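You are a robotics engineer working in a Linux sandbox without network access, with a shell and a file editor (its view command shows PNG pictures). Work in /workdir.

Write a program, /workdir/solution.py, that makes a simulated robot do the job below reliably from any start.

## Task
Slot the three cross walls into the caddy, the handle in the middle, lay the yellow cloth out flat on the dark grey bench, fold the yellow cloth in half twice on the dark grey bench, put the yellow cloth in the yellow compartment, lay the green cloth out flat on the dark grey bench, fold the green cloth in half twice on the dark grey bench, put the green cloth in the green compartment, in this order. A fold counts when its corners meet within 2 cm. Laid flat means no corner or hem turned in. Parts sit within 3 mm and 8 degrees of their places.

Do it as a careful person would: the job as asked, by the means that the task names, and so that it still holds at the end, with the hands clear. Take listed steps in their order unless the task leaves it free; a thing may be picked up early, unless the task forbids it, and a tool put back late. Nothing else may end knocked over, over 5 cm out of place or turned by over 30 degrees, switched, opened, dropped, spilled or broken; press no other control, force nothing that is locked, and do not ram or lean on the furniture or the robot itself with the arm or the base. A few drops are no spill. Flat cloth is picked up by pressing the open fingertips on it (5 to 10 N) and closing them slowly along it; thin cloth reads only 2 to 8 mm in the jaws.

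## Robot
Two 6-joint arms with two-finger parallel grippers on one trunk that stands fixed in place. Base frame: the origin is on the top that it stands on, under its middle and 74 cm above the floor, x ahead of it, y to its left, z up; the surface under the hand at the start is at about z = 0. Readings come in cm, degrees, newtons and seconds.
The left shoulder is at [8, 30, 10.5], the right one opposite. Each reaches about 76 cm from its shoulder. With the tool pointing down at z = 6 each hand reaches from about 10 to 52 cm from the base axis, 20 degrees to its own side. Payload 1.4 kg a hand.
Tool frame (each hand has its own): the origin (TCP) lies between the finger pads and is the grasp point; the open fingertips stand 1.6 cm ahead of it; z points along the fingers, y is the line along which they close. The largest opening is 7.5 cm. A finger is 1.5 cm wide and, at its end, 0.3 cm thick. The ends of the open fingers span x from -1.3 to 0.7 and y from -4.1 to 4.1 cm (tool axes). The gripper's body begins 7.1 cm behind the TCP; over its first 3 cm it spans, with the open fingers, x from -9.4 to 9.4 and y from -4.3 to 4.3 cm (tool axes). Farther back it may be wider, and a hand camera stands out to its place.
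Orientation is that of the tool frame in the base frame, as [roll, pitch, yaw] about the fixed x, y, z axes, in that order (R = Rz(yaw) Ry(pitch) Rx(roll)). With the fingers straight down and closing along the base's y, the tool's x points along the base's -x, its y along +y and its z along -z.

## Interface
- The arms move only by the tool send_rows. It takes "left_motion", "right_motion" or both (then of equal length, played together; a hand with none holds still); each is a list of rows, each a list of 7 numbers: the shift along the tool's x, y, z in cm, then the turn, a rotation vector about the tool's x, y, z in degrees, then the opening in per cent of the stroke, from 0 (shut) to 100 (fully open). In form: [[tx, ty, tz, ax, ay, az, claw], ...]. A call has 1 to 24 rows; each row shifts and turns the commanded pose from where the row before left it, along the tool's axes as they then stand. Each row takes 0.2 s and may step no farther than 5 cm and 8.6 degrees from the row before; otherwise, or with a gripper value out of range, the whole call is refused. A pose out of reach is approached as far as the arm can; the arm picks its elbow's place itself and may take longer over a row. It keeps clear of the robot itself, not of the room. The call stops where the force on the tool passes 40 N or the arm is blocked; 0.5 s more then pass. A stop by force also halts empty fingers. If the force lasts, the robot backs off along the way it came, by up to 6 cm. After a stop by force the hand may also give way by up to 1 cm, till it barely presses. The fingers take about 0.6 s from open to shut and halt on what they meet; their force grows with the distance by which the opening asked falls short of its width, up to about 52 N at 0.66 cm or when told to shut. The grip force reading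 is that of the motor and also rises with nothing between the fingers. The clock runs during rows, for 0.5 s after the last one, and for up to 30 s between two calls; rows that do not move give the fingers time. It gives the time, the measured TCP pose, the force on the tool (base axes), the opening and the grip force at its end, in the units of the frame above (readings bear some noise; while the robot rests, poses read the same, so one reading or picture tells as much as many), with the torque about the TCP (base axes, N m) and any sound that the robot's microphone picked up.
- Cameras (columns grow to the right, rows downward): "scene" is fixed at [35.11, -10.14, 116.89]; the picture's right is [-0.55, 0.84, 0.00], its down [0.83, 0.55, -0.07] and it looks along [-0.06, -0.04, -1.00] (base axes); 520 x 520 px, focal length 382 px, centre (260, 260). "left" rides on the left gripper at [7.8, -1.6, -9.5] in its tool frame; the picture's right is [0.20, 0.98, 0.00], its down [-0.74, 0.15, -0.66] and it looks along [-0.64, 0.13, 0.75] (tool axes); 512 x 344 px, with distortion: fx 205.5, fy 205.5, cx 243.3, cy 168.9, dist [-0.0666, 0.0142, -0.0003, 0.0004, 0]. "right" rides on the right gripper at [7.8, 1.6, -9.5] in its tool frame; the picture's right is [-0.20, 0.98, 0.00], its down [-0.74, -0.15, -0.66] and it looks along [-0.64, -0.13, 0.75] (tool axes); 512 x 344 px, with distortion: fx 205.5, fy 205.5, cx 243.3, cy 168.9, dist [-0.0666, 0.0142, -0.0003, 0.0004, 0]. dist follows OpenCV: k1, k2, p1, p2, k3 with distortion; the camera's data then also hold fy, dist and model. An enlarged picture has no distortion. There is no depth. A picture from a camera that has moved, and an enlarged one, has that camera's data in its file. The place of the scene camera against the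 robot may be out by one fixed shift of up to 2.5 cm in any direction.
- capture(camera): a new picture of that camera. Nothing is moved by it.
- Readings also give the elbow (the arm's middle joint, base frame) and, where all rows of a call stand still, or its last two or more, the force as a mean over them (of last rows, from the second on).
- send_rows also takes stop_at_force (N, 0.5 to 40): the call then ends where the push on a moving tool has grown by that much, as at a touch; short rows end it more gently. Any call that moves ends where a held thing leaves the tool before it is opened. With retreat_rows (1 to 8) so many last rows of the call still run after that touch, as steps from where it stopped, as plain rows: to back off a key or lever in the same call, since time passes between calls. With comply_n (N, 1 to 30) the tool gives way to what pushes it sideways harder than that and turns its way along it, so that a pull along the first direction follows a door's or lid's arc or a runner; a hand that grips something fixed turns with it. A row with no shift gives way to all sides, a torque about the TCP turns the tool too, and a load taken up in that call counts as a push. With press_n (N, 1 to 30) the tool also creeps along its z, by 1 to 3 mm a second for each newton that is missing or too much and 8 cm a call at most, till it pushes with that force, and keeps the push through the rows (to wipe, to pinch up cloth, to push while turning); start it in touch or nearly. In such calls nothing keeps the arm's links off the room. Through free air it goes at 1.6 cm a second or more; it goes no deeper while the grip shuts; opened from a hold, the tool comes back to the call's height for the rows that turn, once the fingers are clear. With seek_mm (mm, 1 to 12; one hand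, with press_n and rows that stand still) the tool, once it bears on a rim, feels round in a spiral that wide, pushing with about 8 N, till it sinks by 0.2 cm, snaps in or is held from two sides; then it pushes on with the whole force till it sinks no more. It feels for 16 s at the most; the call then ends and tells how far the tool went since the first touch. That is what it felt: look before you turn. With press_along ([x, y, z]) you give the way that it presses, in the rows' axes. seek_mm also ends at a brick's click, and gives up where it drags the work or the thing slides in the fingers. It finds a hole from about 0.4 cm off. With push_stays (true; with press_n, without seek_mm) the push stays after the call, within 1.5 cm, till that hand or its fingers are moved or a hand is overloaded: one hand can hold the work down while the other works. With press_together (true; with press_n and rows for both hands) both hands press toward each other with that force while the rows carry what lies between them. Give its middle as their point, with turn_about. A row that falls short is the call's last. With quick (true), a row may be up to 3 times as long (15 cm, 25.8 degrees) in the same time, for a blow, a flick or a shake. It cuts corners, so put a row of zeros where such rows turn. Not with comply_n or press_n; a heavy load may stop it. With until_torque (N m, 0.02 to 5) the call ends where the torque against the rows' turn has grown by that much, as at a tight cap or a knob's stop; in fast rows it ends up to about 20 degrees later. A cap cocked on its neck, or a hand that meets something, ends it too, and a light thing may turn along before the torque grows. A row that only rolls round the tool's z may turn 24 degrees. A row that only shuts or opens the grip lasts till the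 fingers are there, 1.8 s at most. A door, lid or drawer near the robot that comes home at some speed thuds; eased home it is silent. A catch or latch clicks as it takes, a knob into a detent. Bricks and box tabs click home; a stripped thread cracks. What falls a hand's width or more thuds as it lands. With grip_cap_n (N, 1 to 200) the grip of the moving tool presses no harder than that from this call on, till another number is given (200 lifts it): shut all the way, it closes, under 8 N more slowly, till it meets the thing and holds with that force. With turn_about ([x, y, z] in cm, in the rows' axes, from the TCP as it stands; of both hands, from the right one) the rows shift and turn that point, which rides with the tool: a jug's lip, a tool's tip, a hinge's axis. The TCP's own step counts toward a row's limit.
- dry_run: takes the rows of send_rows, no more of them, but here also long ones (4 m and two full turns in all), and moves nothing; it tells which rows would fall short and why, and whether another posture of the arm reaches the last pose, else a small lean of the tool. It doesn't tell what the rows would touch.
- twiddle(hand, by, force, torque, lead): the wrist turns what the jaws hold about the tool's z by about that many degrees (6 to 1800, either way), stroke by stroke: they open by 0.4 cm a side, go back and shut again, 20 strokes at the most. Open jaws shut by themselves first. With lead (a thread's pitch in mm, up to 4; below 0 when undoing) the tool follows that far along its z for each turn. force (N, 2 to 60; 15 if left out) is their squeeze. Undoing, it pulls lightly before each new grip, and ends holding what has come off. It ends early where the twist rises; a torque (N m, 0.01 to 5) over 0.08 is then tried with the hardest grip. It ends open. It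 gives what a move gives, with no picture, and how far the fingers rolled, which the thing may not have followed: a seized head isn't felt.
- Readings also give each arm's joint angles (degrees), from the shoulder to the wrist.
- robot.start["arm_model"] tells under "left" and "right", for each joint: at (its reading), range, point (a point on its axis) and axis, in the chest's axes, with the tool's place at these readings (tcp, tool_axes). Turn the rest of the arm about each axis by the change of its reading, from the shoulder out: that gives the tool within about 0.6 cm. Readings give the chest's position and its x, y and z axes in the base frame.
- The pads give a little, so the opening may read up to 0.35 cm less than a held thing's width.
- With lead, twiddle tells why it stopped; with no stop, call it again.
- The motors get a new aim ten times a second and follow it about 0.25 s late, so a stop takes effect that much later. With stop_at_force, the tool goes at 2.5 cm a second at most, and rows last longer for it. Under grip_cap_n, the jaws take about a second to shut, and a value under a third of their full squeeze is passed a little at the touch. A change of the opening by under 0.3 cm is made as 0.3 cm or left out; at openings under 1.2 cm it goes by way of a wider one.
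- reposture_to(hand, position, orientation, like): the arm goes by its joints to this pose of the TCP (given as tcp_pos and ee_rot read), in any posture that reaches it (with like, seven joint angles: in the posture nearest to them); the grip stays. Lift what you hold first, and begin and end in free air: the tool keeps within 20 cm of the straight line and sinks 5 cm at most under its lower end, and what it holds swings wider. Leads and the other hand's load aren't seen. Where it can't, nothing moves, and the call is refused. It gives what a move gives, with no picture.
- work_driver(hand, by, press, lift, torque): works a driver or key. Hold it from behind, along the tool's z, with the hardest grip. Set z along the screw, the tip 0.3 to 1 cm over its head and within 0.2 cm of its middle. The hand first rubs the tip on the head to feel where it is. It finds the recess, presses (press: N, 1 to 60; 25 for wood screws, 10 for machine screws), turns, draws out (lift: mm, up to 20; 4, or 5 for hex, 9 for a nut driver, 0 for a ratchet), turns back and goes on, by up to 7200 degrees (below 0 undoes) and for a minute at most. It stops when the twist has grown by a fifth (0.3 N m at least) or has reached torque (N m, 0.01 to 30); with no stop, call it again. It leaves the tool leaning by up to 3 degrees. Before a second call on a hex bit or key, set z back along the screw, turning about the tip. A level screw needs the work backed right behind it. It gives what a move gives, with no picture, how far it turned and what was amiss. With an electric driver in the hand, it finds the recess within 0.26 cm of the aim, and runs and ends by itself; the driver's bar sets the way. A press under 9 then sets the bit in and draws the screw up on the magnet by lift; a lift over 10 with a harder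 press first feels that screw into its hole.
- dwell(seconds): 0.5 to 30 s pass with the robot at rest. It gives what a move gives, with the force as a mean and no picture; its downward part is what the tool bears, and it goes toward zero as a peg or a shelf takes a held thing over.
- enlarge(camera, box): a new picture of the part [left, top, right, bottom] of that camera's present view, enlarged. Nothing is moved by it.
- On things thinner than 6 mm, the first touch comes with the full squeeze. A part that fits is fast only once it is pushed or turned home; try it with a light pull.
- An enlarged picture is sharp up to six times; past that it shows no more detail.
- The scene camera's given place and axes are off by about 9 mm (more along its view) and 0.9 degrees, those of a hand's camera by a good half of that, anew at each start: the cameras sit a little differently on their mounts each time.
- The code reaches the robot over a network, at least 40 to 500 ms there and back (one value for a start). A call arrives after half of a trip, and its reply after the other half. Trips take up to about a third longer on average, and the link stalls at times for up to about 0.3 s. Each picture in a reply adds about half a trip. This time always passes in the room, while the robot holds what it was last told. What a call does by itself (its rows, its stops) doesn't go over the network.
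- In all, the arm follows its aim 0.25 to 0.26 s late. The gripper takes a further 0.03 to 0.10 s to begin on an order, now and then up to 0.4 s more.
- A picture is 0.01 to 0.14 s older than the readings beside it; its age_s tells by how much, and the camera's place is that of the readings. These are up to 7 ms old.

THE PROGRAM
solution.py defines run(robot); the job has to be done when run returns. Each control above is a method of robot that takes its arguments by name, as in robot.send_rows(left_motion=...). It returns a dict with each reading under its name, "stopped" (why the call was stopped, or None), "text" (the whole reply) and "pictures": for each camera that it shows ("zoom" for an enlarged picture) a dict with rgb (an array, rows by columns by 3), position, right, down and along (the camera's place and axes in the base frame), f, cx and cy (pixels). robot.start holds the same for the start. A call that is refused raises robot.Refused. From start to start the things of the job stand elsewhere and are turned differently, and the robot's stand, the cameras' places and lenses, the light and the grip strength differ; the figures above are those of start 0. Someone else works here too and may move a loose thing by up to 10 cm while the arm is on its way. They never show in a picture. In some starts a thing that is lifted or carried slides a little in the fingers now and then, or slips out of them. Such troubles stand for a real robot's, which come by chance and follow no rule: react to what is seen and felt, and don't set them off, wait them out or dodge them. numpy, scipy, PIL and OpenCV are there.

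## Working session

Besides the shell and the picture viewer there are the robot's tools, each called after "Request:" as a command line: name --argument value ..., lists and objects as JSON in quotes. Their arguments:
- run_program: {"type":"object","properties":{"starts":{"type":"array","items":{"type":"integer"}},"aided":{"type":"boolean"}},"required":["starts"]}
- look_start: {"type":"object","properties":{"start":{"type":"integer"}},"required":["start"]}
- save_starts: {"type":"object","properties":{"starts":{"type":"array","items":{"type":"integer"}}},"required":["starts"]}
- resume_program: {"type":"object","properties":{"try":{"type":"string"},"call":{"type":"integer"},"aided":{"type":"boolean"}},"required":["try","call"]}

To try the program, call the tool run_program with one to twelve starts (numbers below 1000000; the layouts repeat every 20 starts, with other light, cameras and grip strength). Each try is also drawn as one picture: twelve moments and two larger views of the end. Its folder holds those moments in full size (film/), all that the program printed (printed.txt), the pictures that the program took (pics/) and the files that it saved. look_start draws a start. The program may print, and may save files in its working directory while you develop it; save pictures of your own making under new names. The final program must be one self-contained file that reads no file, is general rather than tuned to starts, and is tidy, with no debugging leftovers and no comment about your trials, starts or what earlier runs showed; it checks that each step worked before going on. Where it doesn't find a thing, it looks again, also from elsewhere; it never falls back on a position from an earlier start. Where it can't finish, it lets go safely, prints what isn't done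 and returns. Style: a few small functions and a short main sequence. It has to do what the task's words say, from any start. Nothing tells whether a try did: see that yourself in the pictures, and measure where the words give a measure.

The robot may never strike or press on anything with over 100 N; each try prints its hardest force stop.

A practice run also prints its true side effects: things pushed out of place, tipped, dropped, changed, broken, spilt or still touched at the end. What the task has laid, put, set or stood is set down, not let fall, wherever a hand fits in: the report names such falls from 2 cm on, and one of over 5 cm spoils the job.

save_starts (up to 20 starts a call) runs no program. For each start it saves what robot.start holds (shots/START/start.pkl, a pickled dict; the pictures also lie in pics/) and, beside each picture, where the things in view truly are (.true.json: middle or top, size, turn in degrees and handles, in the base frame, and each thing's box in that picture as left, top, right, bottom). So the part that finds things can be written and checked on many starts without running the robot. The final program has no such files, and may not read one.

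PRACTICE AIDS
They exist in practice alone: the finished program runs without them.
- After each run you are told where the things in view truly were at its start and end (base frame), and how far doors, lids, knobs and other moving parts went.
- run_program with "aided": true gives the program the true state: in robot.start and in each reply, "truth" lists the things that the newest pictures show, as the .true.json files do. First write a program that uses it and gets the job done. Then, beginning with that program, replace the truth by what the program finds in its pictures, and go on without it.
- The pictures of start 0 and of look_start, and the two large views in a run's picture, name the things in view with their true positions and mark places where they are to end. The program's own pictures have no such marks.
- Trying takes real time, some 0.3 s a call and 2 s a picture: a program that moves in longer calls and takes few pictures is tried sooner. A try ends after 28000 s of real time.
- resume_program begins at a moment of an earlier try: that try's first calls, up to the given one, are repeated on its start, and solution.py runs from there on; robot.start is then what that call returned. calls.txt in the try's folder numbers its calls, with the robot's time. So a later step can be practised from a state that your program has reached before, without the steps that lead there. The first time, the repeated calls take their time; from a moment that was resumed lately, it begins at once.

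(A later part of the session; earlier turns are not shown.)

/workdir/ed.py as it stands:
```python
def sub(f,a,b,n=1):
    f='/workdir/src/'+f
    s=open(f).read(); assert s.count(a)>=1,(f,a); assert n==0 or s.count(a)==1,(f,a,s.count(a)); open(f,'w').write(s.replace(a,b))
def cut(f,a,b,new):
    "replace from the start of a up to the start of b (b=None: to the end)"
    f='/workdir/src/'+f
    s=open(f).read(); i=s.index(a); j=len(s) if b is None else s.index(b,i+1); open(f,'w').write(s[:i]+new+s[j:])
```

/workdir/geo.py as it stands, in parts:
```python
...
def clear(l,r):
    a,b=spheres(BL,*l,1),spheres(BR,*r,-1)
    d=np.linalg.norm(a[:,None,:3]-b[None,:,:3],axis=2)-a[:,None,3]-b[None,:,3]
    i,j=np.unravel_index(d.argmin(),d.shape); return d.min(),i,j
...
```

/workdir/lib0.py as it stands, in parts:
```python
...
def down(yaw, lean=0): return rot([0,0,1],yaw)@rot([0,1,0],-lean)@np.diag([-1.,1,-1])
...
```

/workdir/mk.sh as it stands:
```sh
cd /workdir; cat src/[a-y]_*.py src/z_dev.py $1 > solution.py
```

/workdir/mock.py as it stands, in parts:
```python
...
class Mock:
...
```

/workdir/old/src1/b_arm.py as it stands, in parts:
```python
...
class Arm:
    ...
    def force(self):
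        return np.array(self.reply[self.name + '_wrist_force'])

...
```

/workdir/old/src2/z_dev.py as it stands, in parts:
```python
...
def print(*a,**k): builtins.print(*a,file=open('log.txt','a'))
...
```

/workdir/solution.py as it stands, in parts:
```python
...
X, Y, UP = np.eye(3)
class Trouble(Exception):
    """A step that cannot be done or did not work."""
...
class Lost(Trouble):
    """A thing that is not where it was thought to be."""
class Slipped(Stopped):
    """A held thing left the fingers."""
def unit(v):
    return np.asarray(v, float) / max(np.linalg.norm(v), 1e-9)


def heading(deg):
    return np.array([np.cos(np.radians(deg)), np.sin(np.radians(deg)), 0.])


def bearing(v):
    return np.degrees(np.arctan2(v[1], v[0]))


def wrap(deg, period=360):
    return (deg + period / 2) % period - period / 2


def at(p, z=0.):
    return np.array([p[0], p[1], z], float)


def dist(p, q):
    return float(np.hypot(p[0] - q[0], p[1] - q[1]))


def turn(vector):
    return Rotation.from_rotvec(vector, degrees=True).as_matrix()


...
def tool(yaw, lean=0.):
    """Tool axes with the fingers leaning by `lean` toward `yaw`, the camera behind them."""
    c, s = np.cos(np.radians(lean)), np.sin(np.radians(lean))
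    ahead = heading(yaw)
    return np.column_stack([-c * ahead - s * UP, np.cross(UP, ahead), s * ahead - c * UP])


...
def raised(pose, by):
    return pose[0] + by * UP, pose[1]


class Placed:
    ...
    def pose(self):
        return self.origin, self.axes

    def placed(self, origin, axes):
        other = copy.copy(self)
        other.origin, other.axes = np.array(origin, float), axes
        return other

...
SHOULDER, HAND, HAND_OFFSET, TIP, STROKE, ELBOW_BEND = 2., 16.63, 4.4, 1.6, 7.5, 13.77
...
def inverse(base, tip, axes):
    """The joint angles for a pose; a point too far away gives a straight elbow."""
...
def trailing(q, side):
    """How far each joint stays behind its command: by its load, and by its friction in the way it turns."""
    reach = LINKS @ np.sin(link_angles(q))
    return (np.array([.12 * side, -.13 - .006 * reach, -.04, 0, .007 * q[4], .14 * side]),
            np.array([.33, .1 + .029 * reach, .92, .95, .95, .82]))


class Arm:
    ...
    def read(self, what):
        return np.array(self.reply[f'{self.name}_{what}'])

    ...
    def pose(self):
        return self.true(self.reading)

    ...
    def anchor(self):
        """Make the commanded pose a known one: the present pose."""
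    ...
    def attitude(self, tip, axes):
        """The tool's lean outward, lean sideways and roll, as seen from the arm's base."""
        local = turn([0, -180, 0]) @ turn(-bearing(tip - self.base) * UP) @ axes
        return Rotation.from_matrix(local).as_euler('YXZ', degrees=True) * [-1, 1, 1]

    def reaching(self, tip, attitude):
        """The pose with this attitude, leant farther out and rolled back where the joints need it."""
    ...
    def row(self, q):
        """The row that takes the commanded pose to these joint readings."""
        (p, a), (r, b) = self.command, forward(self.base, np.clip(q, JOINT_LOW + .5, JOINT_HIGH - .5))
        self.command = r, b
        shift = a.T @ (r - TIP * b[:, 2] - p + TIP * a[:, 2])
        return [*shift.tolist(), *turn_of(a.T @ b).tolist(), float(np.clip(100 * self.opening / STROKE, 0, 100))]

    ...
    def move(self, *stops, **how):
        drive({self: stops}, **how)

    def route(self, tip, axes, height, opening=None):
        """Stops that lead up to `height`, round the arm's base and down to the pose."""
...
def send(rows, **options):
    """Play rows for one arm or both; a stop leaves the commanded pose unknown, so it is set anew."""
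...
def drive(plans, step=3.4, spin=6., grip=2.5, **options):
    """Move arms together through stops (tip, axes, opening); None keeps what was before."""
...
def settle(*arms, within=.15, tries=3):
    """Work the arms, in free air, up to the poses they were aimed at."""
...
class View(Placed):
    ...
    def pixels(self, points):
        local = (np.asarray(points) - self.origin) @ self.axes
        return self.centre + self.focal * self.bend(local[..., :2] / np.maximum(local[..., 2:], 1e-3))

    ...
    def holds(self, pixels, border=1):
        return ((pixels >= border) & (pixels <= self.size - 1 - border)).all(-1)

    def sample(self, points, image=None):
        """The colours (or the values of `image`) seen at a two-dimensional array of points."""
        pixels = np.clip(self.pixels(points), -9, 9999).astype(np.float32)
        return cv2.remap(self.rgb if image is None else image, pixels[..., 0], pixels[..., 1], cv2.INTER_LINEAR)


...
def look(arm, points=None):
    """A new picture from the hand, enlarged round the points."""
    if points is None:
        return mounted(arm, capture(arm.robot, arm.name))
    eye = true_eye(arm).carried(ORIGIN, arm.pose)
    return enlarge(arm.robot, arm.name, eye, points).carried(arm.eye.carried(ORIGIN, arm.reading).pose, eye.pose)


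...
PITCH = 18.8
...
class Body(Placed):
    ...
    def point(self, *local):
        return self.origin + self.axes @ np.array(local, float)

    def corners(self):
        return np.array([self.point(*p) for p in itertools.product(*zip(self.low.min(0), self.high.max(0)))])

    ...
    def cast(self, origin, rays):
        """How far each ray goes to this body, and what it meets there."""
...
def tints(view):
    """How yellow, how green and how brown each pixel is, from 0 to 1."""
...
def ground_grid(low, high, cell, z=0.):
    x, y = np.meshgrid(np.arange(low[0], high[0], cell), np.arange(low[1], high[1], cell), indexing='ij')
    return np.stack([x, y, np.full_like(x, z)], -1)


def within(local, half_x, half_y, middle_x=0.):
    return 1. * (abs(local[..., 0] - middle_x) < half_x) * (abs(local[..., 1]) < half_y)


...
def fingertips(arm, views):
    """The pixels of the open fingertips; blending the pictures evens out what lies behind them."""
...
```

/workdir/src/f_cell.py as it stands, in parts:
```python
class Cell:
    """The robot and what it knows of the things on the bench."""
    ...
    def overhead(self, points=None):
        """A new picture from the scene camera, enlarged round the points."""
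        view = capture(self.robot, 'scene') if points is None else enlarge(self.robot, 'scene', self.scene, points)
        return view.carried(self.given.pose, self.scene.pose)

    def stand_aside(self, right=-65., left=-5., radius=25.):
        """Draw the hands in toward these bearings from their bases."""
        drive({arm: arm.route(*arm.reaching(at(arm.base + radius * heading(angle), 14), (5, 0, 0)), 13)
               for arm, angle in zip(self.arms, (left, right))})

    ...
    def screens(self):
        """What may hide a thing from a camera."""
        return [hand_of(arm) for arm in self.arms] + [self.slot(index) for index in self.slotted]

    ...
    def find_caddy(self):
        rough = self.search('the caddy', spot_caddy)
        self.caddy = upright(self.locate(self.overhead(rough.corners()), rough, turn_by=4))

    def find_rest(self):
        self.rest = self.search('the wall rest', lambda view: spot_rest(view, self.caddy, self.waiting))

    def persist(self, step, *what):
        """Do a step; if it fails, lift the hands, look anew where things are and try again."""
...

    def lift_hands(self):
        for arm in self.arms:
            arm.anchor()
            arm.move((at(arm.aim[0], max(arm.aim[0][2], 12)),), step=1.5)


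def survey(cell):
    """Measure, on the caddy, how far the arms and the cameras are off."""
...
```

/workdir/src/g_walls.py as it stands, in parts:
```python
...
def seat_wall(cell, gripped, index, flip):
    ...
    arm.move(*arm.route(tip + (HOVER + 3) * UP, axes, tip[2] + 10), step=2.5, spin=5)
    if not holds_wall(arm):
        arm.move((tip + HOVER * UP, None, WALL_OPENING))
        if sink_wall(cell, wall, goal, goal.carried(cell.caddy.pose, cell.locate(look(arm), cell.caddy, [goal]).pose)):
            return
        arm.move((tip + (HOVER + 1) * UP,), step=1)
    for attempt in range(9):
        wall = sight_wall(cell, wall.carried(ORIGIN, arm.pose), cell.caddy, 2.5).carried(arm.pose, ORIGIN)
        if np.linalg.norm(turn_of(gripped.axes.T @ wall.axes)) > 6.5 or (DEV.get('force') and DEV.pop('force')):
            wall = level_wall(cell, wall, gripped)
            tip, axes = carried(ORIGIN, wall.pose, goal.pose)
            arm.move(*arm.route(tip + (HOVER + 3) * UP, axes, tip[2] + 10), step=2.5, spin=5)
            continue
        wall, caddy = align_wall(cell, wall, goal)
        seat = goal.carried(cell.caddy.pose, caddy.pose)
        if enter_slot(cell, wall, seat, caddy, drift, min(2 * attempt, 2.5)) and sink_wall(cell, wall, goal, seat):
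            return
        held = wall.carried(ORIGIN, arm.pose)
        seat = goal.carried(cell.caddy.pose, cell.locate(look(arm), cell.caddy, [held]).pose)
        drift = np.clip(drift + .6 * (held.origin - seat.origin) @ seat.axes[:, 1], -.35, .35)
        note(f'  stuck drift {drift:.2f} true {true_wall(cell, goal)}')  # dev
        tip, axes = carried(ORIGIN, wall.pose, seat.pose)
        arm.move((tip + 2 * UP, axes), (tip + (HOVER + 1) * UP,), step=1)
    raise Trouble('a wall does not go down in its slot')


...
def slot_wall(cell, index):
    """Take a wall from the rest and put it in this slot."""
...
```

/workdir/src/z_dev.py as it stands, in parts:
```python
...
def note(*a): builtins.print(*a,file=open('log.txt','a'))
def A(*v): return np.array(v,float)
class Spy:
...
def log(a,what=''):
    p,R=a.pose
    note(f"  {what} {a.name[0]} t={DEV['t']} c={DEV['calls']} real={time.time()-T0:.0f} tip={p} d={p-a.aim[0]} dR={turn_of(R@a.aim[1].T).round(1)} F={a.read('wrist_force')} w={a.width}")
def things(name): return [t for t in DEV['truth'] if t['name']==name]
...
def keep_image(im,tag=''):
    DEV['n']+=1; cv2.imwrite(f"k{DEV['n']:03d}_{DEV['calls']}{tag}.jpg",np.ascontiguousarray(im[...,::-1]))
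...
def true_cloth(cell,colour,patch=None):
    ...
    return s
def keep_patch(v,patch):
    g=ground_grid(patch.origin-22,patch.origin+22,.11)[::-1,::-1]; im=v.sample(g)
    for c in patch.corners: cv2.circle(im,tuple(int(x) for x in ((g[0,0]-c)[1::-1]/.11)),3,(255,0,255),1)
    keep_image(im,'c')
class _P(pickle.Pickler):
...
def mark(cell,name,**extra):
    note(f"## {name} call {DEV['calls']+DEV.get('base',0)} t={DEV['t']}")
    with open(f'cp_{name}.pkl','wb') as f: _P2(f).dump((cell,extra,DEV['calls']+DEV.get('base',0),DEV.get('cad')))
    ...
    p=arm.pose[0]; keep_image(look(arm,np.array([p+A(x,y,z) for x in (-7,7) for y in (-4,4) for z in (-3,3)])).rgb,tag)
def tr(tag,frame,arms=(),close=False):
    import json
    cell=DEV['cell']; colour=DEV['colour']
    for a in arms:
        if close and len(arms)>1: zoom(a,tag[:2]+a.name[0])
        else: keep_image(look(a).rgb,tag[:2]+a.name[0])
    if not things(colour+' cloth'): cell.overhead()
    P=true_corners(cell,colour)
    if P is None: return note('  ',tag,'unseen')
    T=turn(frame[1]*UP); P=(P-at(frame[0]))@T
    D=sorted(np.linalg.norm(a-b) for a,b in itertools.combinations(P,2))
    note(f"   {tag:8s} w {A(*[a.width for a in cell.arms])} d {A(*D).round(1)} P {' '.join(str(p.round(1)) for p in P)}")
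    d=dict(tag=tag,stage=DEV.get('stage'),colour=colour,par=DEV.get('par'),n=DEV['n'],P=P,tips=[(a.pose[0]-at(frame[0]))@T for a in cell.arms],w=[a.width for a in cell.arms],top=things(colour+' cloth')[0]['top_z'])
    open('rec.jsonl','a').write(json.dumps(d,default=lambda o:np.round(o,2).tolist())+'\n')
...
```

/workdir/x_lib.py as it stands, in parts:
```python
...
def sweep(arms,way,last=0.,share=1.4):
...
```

```bash
cd /workdir; mkdir -p old/src10; cp src/*.py old/src10/; cat > src/h_cloth.py <<'E'


# ---------------------------------------------------------------- seeing the cloths

SIDE, CELL = 28.2, .2
DIAGONALS = np.array([[1, 1, 0], [-1, 1, 0], [-1, -1, 0], [1, -1, 0.]])


class Patch(Placed):
    """A cloth's outline, with the rectangle round it, whose x lies within 45 degrees of `toward`."""

    def __init__(self, grid, mask, toward):
        points = self.points = grid[mask] * [1, 1, 0]
        self.area, self.depths = len(points) * CELL ** 2, CELL * ndimage.distance_transform_edt(mask)[mask]
        middle, _, angle = cv2.minAreaRect(np.float32(points[:, :2]))
        self.angle = toward + wrap(angle - toward, 90)
        self.origin, self.axes = at(middle), turn(self.angle * UP)
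        local = (points - self.origin) @ self.axes
        self.size = np.ptp(local, axis=0)[:2] + CELL
        reach = local @ DIAGONALS.T
        self.corners = np.array([points[r > r.max() - CELL].mean(0) for r in reach.T]) + CELL / 2 * DIAGONALS @ self.axes.T

    def lies_flat(self):
        sides = np.linalg.norm(self.corners - np.roll(self.corners, 1, 0), axis=1)
        return self.area > .945 * SIDE ** 2 and sides.min() > SIDE - 1

    def neighbours(self):
        """The two neighbouring tips that look most like corners of the cloth, the left one first as seen from its middle."""
        def bluntness(tip):
            return max((np.linalg.norm(self.points - tip, axis=1) < 5).sum() * CELL ** 2 / (25 * np.pi) - .26, 0)

        hull, found = cv2.approxPolyDP(cv2.convexHull(np.float32(self.points[:, :2])), .8, True)[:, 0], []
        for left, right in itertools.permutations(map(at, hull), 2):
            outward, span = unit(np.cross(left - right, UP)), dist(left, right)
            beyond = ((self.points - left) @ outward > 0).mean()
            found.append((bluntness(left) + bluntness(right) + beyond - .08 * outward[0] - min(span, SIDE) / 200
                          + max(13 - span, span - 30, 0), len(found), left, right))
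        return min(found)[2:]


def cloth_patch(cell, view, colour, toward, least=40):
    """The largest patch of this colour on the bench, or None."""
    grid = ground_grid((-25, -102), (62, 2), CELL, .15)
    mask = view.sample(grid, tints(view)[colour]) > .5
    for body in (cell.caddy, cell.rest):
        mask &= ~within((grid - body.origin) @ body.axes, *(body.high.max(0)[:2] + 1.2)).astype(bool)
    labels, _ = ndimage.label(ndimage.binary_opening(mask, iterations=2))
    sizes = np.bincount(labels.ravel(), minlength=2)[1:]
    if sizes.max() * CELL ** 2 < least:
        return None
    return Patch(grid, ndimage.binary_fill_holes(labels == 1 + sizes.argmax()), toward)


def see_cloth(cell, colour, expected, toward=0.):
    """The cloth from above, with the arms out of the way of the place where it is expected."""
    for _ in range(4):
        aside = expected[1] < -42
        cell.stand_aside(*((35, -5, 36) if aside else ()))
        view = cell.overhead(None if aside else expected + 24 * DIAGONALS)
        patch = cloth_patch(cell, view, colour, toward) or cloth_patch(cell, cell.overhead(), colour, toward)
        if patch is None:
            expected = at([30, -85 - expected[1]])
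        elif (patch.origin[1] < -42) == aside and (aside or dist(patch.origin, expected) < 9):
            note(f'  see {colour} at {patch.origin[:2]} {patch.angle:.1f} size {patch.size} area {patch.area:.0f} sides {np.linalg.norm(patch.corners - np.roll(patch.corners, 1, 0), axis=1)} {true_cloth(cell, colour, patch)}')  # dev
            keep_patch(view, patch)  # dev
            return patch
        else:
            expected = patch.origin
    raise Trouble(f'the {colour} cloth was not found')


def sight_hem(cell, view, colour, corner, outward, inward, inset, doubt=2.5):
    """The point of the hem at `inset` from this corner, as a hand's picture shows it; as expected where it is hidden."""
    expected = corner + inset * inward
    grid = ground_grid(np.minimum(corner, expected) - doubt - 1, np.maximum(corner, expected) + doubt + 1, .1, .2)
    labels, _ = ndimage.label(ndimage.binary_opening(view.sample(grid, tints(view)[colour]) > .5))
    points = grid[labels == 1 + np.argmax(np.bincount(labels.ravel(), minlength=2)[1:])] * [1, 1, 0]
    if len(points) < 100:
        raise Lost(f'the {colour} cloth is not where it was')
    reach = points @ unit(outward - inward)
    tip = points[reach > reach.max() - .15].mean(0)
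    band = points[abs((points - tip) @ inward - inset) < .5]
    found = tip + inset * inward + max((band - tip) @ outward, default=9) * outward
    ring = np.array([p + .5 * heading(a) for p in (tip, found) for a in range(0, 360, 45)])
    hidden = any((body.cast(view.origin, ring - view.origin)[0] < 1).any() for body in (cell.caddy, *cell.screens()))
    im = view.rgb.copy(); [cv2.circle(im, tuple(int(x) for x in view.pixels(p + .2 * UP)), 3, (255, 0, 255), 1) for p in (tip, found)]; keep_image(im, 's')  # dev
    note(f'   hem {(found - expected)[:2]} hidden {hidden} held {view.holds(view.pixels(ring)).all()}')  # dev
    if hidden or not view.holds(view.pixels(ring)).all():
        return expected
    if dist(tip, corner) > doubt or dist(found, expected) > doubt + inset:
        raise Lost(f'the {colour} cloth is not where it was')
    return found


# ---------------------------------------------------------------- handling the cloths

PRESS, HELD = 8., .1


def bear(arms, force):
    """Let the hands, which touch the bench, bear straight down with this force."""
    rows = {arm: [] for arm in arms}
    for arm in arms:
        for arm.push in np.linspace(arm.push, force, 5)[1:]:
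            rows[arm] += arm.rows([(*arm.aim, arm.opening)])
    send(rows)


def press(spots):
    """Bring open fingertips down on the bench at a pose for each arm, till both fingers of each hand bear."""
    drive({arm: [raised(pose, 1.5)] for arm, pose in spots.items()}, step=2)
    settle(*spots, within=.15, tries=2)
    drive({arm: [pose] for arm, pose in spots.items()}, step=.5)
    for arm in spots: log(arm, 'touch')  # dev
    bear(spots, PRESS)
    rolls, last = dict.fromkeys(spots, 1.2), dict.fromkeys(spots, 0.)
    for _ in range(6):
        plans = {}
        for arm in spots:
            (tip, axes), axis = arm.aim, unit(np.cross(UP, arm.aim[1][:, 1]))
            moment, lack = arm.read('moment') @ axis, PRESS - arm.read('wrist_force')[2]
            log(arm, f'level {moment:.2f} push {arm.push:.1f}')  # dev
            roll = np.sign(moment) * (abs(moment) > .016 * arm.opening and rolls[arm] > .4)
            rolls[arm] /= 2 if roll * last[arm] < 0 else 1
            if roll or lack > 2.5:
                arm.push = min(arm.push + np.clip(lack / 3, 0, 1.5), 1.6 * PRESS)
                plans[arm], last[arm] = [(tip - .03 * UP, turn(roll * rolls[arm] * axis) @ axes)], roll or last[arm]
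        if not plans:
            break
        drive(plans)


def pinch(spots, way, opening):
    """Gather cloth between pressed fingertips. Along `way` one finger sweeps while the other pins; with none, both sweep."""
    press(spots)
    lead = PAR['lead']
    aims = {arm: arm.aim for arm in spots}
    for width in (opening, 1.3, 0):
        for _ in range(3):
            try:
                drive({arm: [(tip + (lead + (opening - max(width, .4)) / 2) * way, axes, width)] for arm, (tip, axes) in aims.items()},
                      step=.5, grip=.35 if width else STROKE)
                if not width:
                    send({arm: [[0] * 7] for arm in spots})
                break
            except Slipped:
                for arm in spots:
                    arm.push, arm.opening = PRESS, min(arm.opening, arm.width)
    for arm in spots: log(arm, 'pinched')  # dev
    held = {arm: (at(arm.pose[0], tip[2]), axes) for arm, (tip, axes) in spots.items()}
    bear(spots, 0)
    return held


def take_hems(cell, colour, corners, way, inset, depth, opening):
    """Pinch up `depth` of the hem from which `way` leads into the cloth. Each arm has a corner and tool axes that face in from it."""
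    inward = {arm: unit(np.cross(axes[:, 1], UP)) for arm, (_, axes) in corners.items()}

    def over(arm, along, height):
        corner, axes = corners[arm]
        return arm.reaching(corner + along * inward[arm] + height * UP, arm.attitude(corner, axes))

    drive({arm: arm.route(*over(arm, inset - 5, 8), 10, opening) for arm in corners})
    drive({arm: [over(arm, inset - 1.3, 5.5)] for arm in corners})
    hems = {arm: sight_hem(cell, look(arm), colour, corner, -way, inward[arm], inset) for arm, (corner, _) in corners.items()}
    tr('before')  # dev
    held = pinch({arm: (hems[arm] + (depth - opening / 2) * way + (.05 + .6 * axes[:, 2] @ inward[arm]) * UP, axes)
                  for arm, (_, axes) in corners.items()}, way, opening)
    tr('pinched', corners)  # dev
    return held


def haul(plans, **how):
    """Move hands that hold cloth; layers that settle in the fingers stop the robot, which then goes on."""
    for _ in range(4):
        try:
            drive(plans, **how)
            plans = dict.fromkeys(plans, [])
        except Slipped:
            arm, stops = next(iter(plans.items()))
            nearest = int(np.argmin([np.linalg.norm(stop[0] - arm.aim[0]) for stop in stops]))
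            plans = {arm: stops[nearest:] for arm, stops in plans.items()}
        if min(arm.width for arm in plans) < HELD:
            break
        if not any(plans.values()):
            return
    raise Slipped('the cloth is not in the fingers')


def along(spots, way, *steps):
    """Stops for each arm from its pose: so far along `way`, so high, and with the fingertips trailing by so many degrees."""
    return {arm: [(tip + ahead * way + height * UP, turn(tilt * np.cross(UP, way)) @ axes, *opening)
                  for ahead, height, tilt, *opening in steps] for arm, (tip, axes) in spots.items()}


def iron(hems, way):
    """Sweep a finger of each hand out to a pose on the hem, low enough to unroll it, and press it flat."""
    drive(along(hems, way, (-1.5, 1.5, -5), (.2, 1.5, -5)), step=.7)
    drive(along(hems, way, (.8, .6, -5), (.8, .3, -5)), step=.3)
    bear(hems, PRESS)
    send({arm: [arm.row(inverse(arm.base, *arm.command))] * 5 for arm in hems})
    bear(hems, 0)
    drive(along(hems, way, (.8, 4.5, -5)), step=1.5)


def lay_hems(hems, way, depth):
    """Lower the held hems, so that each comes to lie at its pose, let them go and smooth them out."""
    haul(along(hems, way, (-depth - 2, 2.5, 18), (-depth, 1.5, 18)), step=1.)
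    tr('down', hems)  # dev
    drive(along(hems, way, (1 - depth, 1.8, 18, 3)), grip=.8)
    iron(hems, way)
    tr('ironed')  # dev


def trail(patch, grip, path):
    """How far a cloth turns that is drawn along `path` by the point `grip`, given from its middle."""
    turned = 0.
    for step in np.diff(path, axis=0):
        turned += np.degrees(np.cross(turn(turned * UP) @ grip, step)[2] / (patch.size @ patch.size / 14 + grip @ grip))
    return turned


def slide(cell, patch, goal):
    """Draw the cloth to the goal by a fingertip, pressed on where that turns it square on the way."""
    arm, way, found = cell.right, unit(goal - patch.origin), []
    inner = patch.points[patch.depths > min(3, .7 * patch.depths.max())]
    for grip, quarter in itertools.product(np.unique(inner.round(), axis=0) - patch.origin, (-90, 0, 90)):
        by = quarter - wrap(patch.angle, 90)
        path = np.linspace(patch.origin + grip, goal + turn(by * UP) @ grip, 10)
        if abs(by) < 60 and all(19 < dist(p, arm.base) < 58 for p in path):
            found.append((abs(trail(patch, grip, path) - by) + abs(by) / 5 - grip @ way + 20 * max(3 - grip @ way, 0), len(found), path, by))
    if not found:
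        raise Trouble('the cloth is out of reach')
    _, _, path, by = min(found)
    note(f' slide {patch.origin} -> {goal} by {by:.0f} cost {min(found)[0]:.0f} path {path[0]} {path[-1]}')  # dev
    yaw = bearing(path.mean(0) - arm.base)
    poses = [arm.reaching(p, arm.attitude(p, tool(yaw + turned))) for p, turned in zip(path, np.linspace(-by / 2, by / 2, 10))]
    arm.move(*arm.route(*raised(poses[0], 2), 9, 0))
    arm.move(poses[0], step=.8)
    bear([arm], 4)
    arm.move(*poses[1:], step=1.8)
    bear([arm], 0)
    arm.move((at(arm.pose[0], 6),), step=2)


def swivel(cell, patch, goal, by):
    """Turn a cloth by this angle and bring it to the goal, under two pressed fingertips."""
    arm, yaw = cell.right, patch.angle + 90 * (patch.size[0] > 1.4 * patch.size[1])
    yaw += 180 * round((bearing(patch.origin - arm.base) - by / 2 - yaw) / 180)
    arm.move(*arm.route(patch.origin + 3 * UP, tool(yaw), 9, STROKE))
    press({arm: (patch.origin + .1 * UP, tool(yaw))})
    (start, axes), more = arm.aim, by * 1.04
    arm.move((at([(start[0] + goal[0]) / 2, min(start[1], goal[1])], start[2]), turn(.8 * more * UP) @ axes),
             (at(goal, start[2]), turn(more * UP) @ axes), step=1.2, spin=3)
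    log(arm, f'swivelled {by:.0f}')  # dev
    bear([arm], 0)
    arm.move((goal + 6 * UP,), step=2)


def bring(cell, colour, patch, goal, angle):
    """Bring a folded cloth to the goal, with its outline's x at this angle; gives its outline there."""
    for _ in range(3):
        if dist(patch.origin, goal) < 2 and abs(patch.angle - angle) < 8:
            break
        swivel(cell, patch, goal, angle - patch.angle)
        patch = see_cloth(cell, colour, goal, angle)
    return patch


# ---------------------------------------------------------------- laying flat, folding and putting away


def spread(cell, colour, patch):
    """Take the cloth by two neighbouring corners, draw it taut, lift it till it hangs and lay it down trailing."""
    arms, (left, right) = cell.arms, patch.neighbours()
    angle, place = bearing(np.cross(left - right, UP)), at([cell.right.base[0] + 37, cell.caddy.origin[1] - 29])
    note(f' spread {left} {right} angle {angle:.0f}'); DEV['F'] = (place, 0); keep_patch(DEV['view'], patch, [left, right])  # dev
    if abs(angle) > 15 or dist((left + right) / 2, place) > 5:
        by = np.clip(-angle, -100, 100)
        return swivel(cell, patch, place - turn(-angle * UP) @ ((left + right) / 2 - patch.origin), by)

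    def line(x, span, lean):
        return {arm: (place + [x, arm.side * span / 2, 0], tool(-90 * arm.side, lean + 5 * arm.side)) for arm in arms}

    depth = 3.2 if patch.area > .55 * SIDE ** 2 else 5.2
    held = take_hems(cell, colour, {arm: (corner, tool(angle - 90 * arm.side, 30 + 5 * arm.side)) for arm, corner in zip(arms, (left, right))},
                     -heading(angle), 2.2, depth, 4.2)
    span = dist(*[tip for tip, _ in held.values()])
    haul(along(held, -X, (0, 4, 0)), step=1.4)
    for span in np.arange(span - 1, SIDE - 1, 1.5):
        haul(along(line(-2, span, 30), -X, (0, 8, 0)), step=1.4)
        taut = dist(*[arm.pose[0] for arm in arms])
        note(f'   span {span:.1f} taut {taut:.1f} w {[a.width for a in arms]}')  # dev
        if taut < span - 1.3:
            break
    haul(along(line(0, taut, 30), -X, (-3, 20, 10), (-7, 30, 18)), step=2)
    tr('hung', arms); keep_image(cell.overhead().rgb, 'h')  # dev
    haul(along(line(0, taut, 25), -X, (-3, 25.5, 18), (2, 23, 18), (13, 12, 18)), step=1.5)
    lay_hems(line(-27, taut, 10), -X, 3.3)
    drive(along(line(-27, taut + 6, 10), -X, (-10, 11, 0)), step=2.5)


def lay_flat(cell, colour):
    """Bring the cloth, flat and square, to where both hands reach it."""
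    goal, expected = at([cell.right.base[0] + 26.5, cell.caddy.origin[1] - 16.5 - SIDE / 2]), at([25, -62])
    for _ in range(16):
        patch = see_cloth(cell, colour, expected)
        expected = goal if patch.origin[0] > goal[0] - 6 or patch.origin[1] > -36 else at([goal[0], patch.origin[1] + 4])
        try:
            if dist(patch.origin, goal) > (6 if patch.lies_flat() else 11):
                slide(cell, patch, expected)
            elif not patch.lies_flat():
                spread(cell, colour, patch)
            elif dist(patch.origin, goal) > 1.5 or abs(patch.angle) > 6:
                swivel(cell, patch, goal, -patch.angle)
            else:
                return patch
        except (Lost, Stopped) as trouble:
            note('RETRY lay_flat', repr(trouble))  # dev
            cell.let_go()
    raise Trouble(f'the {colour} cloth could not be laid flat')


def fold_once(cell, colour, patch):
    """Pinch up the cloth's middle line at both ends, lift it till the halves hang together, and lay them down."""
    arms, way, opening = cell.arms, -patch.axes[:, 0], 4.6
    inward = {arm: -arm.side * patch.axes[:, 1] for arm in arms}
    sides = dict(zip(arms, (patch.corners[[0, 1]], patch.corners[[3, 2]])))
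    spots = {arm: (sides[arm].mean(0), tool(patch.angle - 90, lean)) for arm, lean in zip(arms, (20, 5))}
    drive({arm: arm.route(*raised(spot, 9), 10, opening) for arm, spot in spots.items()})
    for arm, bias in zip(arms, (.1, .45)):
        view = look(arm)
        ends = [sight_hem(cell, view, colour, corner, end * way, inward[arm], .3) for corner, end in zip(sides[arm], (-1, 1))]
        spots[arm] = np.mean(ends, 0) + 1.7 * inward[arm] - bias * way + .1 * UP, spots[arm][1]
    DEV['F'] = (patch.origin, patch.angle); tr('before')  # dev
    held = {arm: (tip - .3 * inward[arm], axes) for arm, (tip, axes) in pinch(spots, 0 * way, opening).items()}
    tr('pinched', arms)  # dev
    hang = (SIDE - opening) / 2
    haul(along(held, way, (0, 4, 0), (0, 8, 4), (-3, hang + 1.5, 10), (-4, hang + 3, 12)), step=1.4)
    tr('hung', arms[:1])  # dev
    haul(along(held, way, (-2, hang + .8, 12), (2.5, hang - .8, 16), (6.5, hang - 3, 20), (11.5, 3, 20), (13.5, .8, 20)), step=1.2)
    drive(along(held, way, (14.3, 1.2, 20, 3)), grip=.8)
    drive(along({arm: (tip - inward[arm], axes) for arm, (tip, axes) in held.items()}, way, (14, 7, 10), (6, 10, 5)), step=2)
    strip = see_cloth(cell, colour, patch.origin + 7 * way)
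    tr('done')  # dev
    return strip, strip.area > .485 * patch.area and abs(strip.size - [14.5, 28.7]).max() < 1


def fold_twice(cell, colour, patch):
    """Turn the strip, take its far end by the two corners, carry it over and lay it on the near end."""
    arm, depth, inset = cell.right, PAR['depth'], PAR['inset']
    patch = bring(cell, colour, patch, at([arm.base[0] + 26, cell.caddy.origin[1] - 22.5]), -90)
    way, inward, axes = -patch.axes[:, 1], -patch.axes[:, 0], tool(patch.angle + 180, 5)
    DEV['F'] = (patch.origin, patch.angle + 90)  # dev
    start, _ = take_hems(cell, colour, {arm: (patch.corners[0], axes)}, way, inset, depth, depth + .7)[arm]
    hem = patch.corners[3] + inset * inward
    run = dist(start, hem) - depth - .6
    rise = [(run * (1 - np.cos(np.pi * part)) / 2, .42 * run * np.sin(np.pi * part), 18 * part) for part in (.14, .28, .4, .5)]
    haul(along({arm: (start, axes)}, way, *rise), step=1.4)
    for doubt, steps in ((6, ((-depth - 6.5, 6.5, 18), (-depth - 4, 4, 18))), (2.5, ())):
        with contextlib.suppress(Lost):
            hem = sight_hem(cell, look(arm), colour, hem - inset * inward, way, inward, inset, doubt)
        if steps:
            haul(along({arm: (hem, axes)}, way, *steps), step=1.2)
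    lay_hems({arm: (hem, axes)}, way, depth + .1 - PAR['beyond'])
    if inset > 3:
        corner = {arm: (hem + (1.3 - inset) * inward, axes)}
        drive(along(corner, way, (-7, 4.5, 0), (-7, 1.5, 0)), step=1.5)
        iron(corner, way)
    arm.move((hem - 10 * way - 3 * inward + 11 * UP,), step=2.5)
    packet = see_cloth(cell, colour, patch.origin + 7 * way)
    tr('done')  # dev
    return packet, is_packet(packet)


def is_packet(patch):
    return 188 < patch.area < 215 and patch.size.max() < 15.8


def draw_in(cell, colour, patch, middle, yaw):
    """Take the folded cloth by its fold, and draw it over the side of the caddy into the compartment round `middle`."""
    arm, way, depth = cell.right, heading(yaw + 90), PAR['depth']
    DEV['F'] = (patch.origin, patch.angle)  # dev
    held = take_hems(cell, colour, {arm: (patch.corners[0], tool(patch.angle - 90))}, -patch.axes[:, 0],
                     dist(*patch.corners[[0, 3]]) / 2, depth, depth + 1.3)
    end = 7.3 - depth
    path = along({arm: (middle, tool(yaw))}, way, (-14, 11, 10), (-5, 11, 10), (.6, 6.2, 5), (end, 2.3, 0))
    haul({arm: [raised(held[arm], 2), *path[arm]]}, step=1.2, spin=4)
    DEV['F'] = (middle, yaw + 90); tr('laid', [arm])  # dev
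    drive(along({arm: (middle, tool(yaw))}, way, (end + .3, 3, 0, 2.4)), grip=.8)
    arm.move(raised(arm.aim, 9), step=1.5)


def put_in(cell, colour, patch):
    """Turn the cloth's fold toward its compartment and put it in, till none of it is left on the bench."""
    for _ in range(4):
        cell.find_caddy()
        middle, yaw = cell.caddy.point((1 if colour == 'yellow' else -1) * PITCH / 2, 0, 0), wrap(bearing(cell.caddy.axes[:, 0]), 180)
        place = np.maximum(middle - 22.5 * heading(yaw + 90), [cell.right.base[0] + 12.5, -99, 0])
        patch = bring(cell, colour, patch, place, yaw + 90)
        try:
            draw_in(cell, colour, patch, middle, yaw)
        except (Lost, Stopped) as trouble:
            note('RETRY put_in', repr(trouble))  # dev
            cell.let_go()
        cell.stand_aside()
        keep_image(cell.overhead(cell.caddy.corners()).rgb, 'e'); tr('done')  # dev
        patch = cloth_patch(cell, cell.overhead(place + 26 * DIAGONALS), colour, yaw + 90, 8)
        if patch is None:
            return
        if not is_packet(patch):
            break
    raise Trouble(f'the {colour} cloth did not go into its compartment')
E
PYTHONPATH=. python3 - <<'E'
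from ed import *
sub('f_cell.py','''    def lift_hands(self):
''','''    def let_go(self):
        """Set down what the hands still hold, open them and lift them."""
        for arm in self.arms:
            arm.anchor()
            if arm.opening == 0 and arm.width > HELD:
                with contextlib.suppress(Trouble):
                    arm.move((at(arm.aim[0], 1.5),), step=1, stop_at_force=10)
            with contextlib.suppress(Trouble):
                arm.move((None, None, max(arm.opening, 3)), grip=1)
        self.lift_hands()

    def lift_hands(self):
''')
sub('g_walls.py','seat.axes[:, 1], -.35, .35)','seat.axes[:, 1], -.6, .6)')
sub('g_walls.py'," or (DEV.get('force') and DEV.pop('force'))","")
sub('z_dev.py','''def keep_patch(v,patch):
    g=ground_grid(patch.origin-22,patch.origin+22,.11)[::-1,::-1]; im=v.sample(g)
    for c in patch.corners:''','''PAR={}
def keep_patch(v,patch,marks=None):
    DEV['view']=v; g=ground_grid(patch.origin-22,patch.origin+22,.11)[::-1,::-1]; im=v.sample(g)
    if marks is None and patch.size.max()<18: cv2.imwrite(f"p{DEV['n']+1:03d}.png",v.sample(patch.origin+ground_grid((-10,-10),(10,10),.07,.5)@patch.axes.T)[...,::-1])
    for c in patch.corners if marks is None else marks:''')
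sub('z_dev.py',"keep_image(im,'c')","keep_image(im,'c' if marks is None else 'n')")
sub('z_dev.py','''def tr(tag,frame,arms=(),close=False):
    import json
''','''def tr(tag,arms=(),close=False):
    import json
    frame=DEV['F']
''')
sub('z_dev.py',"    if not things(colour+' cloth'): cell.overhead()\n","    if not things(colour+' cloth') or (not arms and tag in ('ironed',)): cell.overhead()\n")
sub('z_dev.py',"par=DEV.get('par')","par=dict(PAR)")
E
cat > e31.py <<'E'
def run(robot):
    cell=DEV['cell']=Cell(Spy(robot))
    rng=np.random.default_rng(int(robot.start['pictures']['scene']['rgb'].astype(int).sum()))
    pick=lambda *v: v[rng.integers(len(v))]
    def stage(name,**par): DEV['stage']=name; PAR.clear(); PAR.update(par); note('PAR',name,par)
    try:
        survey(cell); cell.find_rest()
        for index in (0,1,-1): mark(cell,f'wall{index}'); slot_wall(cell,index)
        cell.home=cell.rest.pose; mark(cell,'rest')
        cell.persist(move_rest,A(-10,-40.7,0))
        redos=1
        for colour in ('yellow','green'):
            DEV['colour']=colour; mark(cell,colour)
            while True:
              try:
                stage('flat',lead=.8); p=lay_flat(cell,colour); mark(cell,colour+'flat',p=p)
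                stage('once',lead=0); p,ok=fold_once(cell,colour,p); mark(cell,colour+'once',p=p); note('OK once',ok)
                if not ok and redos: redos-=1; continue
                stage('twice',lead=pick(.5,.9),depth=pick(4.2,4.5),inset=pick(2.5,3.6),beyond=pick(1.,1.5)); p,ok=fold_twice(cell,colour,p); mark(cell,colour+'twice',p=p); note('OK twice',ok)
                if not ok and redos: redos-=1; continue
                stage('in',lead=pick(.8,1.4),depth=pick(1.8,2.3)); put_in(cell,colour,p); mark(cell,colour+'in')
              except Trouble as e:
                note('TROUBLE',e,traceback.format_exc()); cell.let_go()
                if redos: redos-=1; continue
                if colour=='yellow': slide(cell,see_cloth(cell,colour,A(30,-22,0)),A(42,-62,0))
              break
        cell.persist(move_rest,at(cell.home[0]),[bearing(cell.home[1][:,0])]); cell.stand_aside()
    except Exception: note(traceback.format_exc())
E
cat > mockc.py <<'E'
# whole pipeline offline, with a made-up cloth
import sys,pickle,os,numpy as np
from mock import Mock
def go(n,show):
    g={}; exec(open('/workdir/solution.py').read(),g); os.chdir('/workdir'); m=Mock(n)
    os.makedirs('/tmp/mock',exist_ok=True); os.chdir('/tmp/mock'); os.system('rm -f *')
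    fit0=g['fit']
    g['fit']=lambda v,b,w,o=(),**k: fit0(v,b,w,o,**k) if v.size[0]==v.size[1] else (b,.5)
    g['Arm'].width=property(lambda a: float(a.read('gripper_width')) if a.read('gripper_width')>.25 else type('W',(float,),{'__lt__':lambda s,o:o>.3,'__gt__':lambda s,o:True})(.4))
    g['solve_errors']=lambda arms,s,c:(c,[1]*6)
    S={}
    def see(cell,colour,expected,toward=0.):
        cell.stand_aside(); st=g['DEV']['stage']; k=S[colour,st]=S.get((colour,st),0)+1; g['DEV']['view']=None
        s={'flat':(28.4,28.4),'once':(14.2,28.4),'twice':(14,28) if k==1 else (14,14),'in':(14,14)}[st]; ang=toward-ANG
        if st=='flat' and k>1: expected=np.array([32.5,-25.1,0])
        if st=='flat' and k==1: ang=30
        if st=='flat' and k==2: s=(SP,SP); expected=np.array([43-SP/2,-23.5,0])
        G=g['ground_grid']((-s[0]/2-1,-s[1]/2-1),(s[0]/2+1,s[1]/2+1),.2); mask=(abs(G[...,0])<s[0]/2)&(abs(G[...,1])<s[1]/2)
        return g['Patch'](G@g['turn']([0,0,-ang])+expected,mask,toward)
    g['see_cloth']=see; g['sight_hem']=lambda cell,v,c,corner,o,i,s,d=0:corner+i*s; g['tr']=g['keep_patch']=g['cloth_patch']=lambda *a:None
    if SKIP: g['slot_wall']=lambda cell,i:(cell.slotted.append(i),cell.waiting.pop(),setattr(cell,'rest',g['rest_with'](cell.waiting).placed(*cell.rest.pose)))
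    g['run'](m); L=[l for l in open('log.txt') if l.startswith(('##','== move','Trou','  File','RETRY',' spread','   span','   STOP','   TEXT')) or 'Error' in l or 'Trouble' in l]; print(n,''.join(L)[-show:])
ANG=float(os.environ.get('ANG',0)); SKIP=int(os.environ.get('SKIP',1)); SP=float(os.environ.get('SP',20))
for n in sys.argv[2:]: go(int(n),int(sys.argv[1]))
E
bash mk.sh e31.py; time python3 mockc.py 3000 0
```

```text
0 ## wall0 call 14 t=16.4
## wall1 call 14 t=16.4
## wall-1 call 14 t=16.4
## rest call 14 t=16.4
== move rest [ 22.3  -14.16   0.75] [ -0.     0.   -30.38] -> [ -5.84 -43.1    0.75] [ -0.     0.   -12.12]
## yellow call 27 t=47.0
 spread [ 43.  -13.5   0. ] [ 43.  -33.3   0. ] angle 0
   span 19.7 taut 20.4 w [0.4, 0.4]
   span 21.2 taut 21.8 w [0.4, 0.4]
   span 22.7 taut 23.2 w [0.4, 0.4]
   span 24.2 taut 24.7 w [0.4, 0.4]
   span 25.7 taut 26.2 w [0.4, 0.4]
## yellowflat call 76 t=137.0
## yellowonce call 100 t=180.2
## yellowtwice call 152 t=271.4
## yellowin call 200 t=354.6
## green call 200 t=354.6
 spread [ 43.  -13.5   0. ] [ 43.  -33.3   0. ] angle 0
   span 19.7 taut 20.4 w [0.4, 0.4]
   span 21.2 taut 21.8 w [0.4, 0.4]
   span 22.7 taut 23.2 w [0.4, 0.4]
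   span 24.2 taut 24.7 w [0.4, 0.4]
   span 25.7 taut 26.2 w [0.4, 0.4]
## greenflat call 249 t=442.6
## greenonce call 273 t=485.8
## greentwice call 325 t=576.8
## greenin call 373 t=659.8
== move rest [ -6.   -42.67   0.75] [ -0.     0.   -12.33] -> [ 22.3  -14.16   0.75] [ -0.     0.   -30.38]

real	0m12.384s
user	0m12.612s
sys	0m0.252s
```

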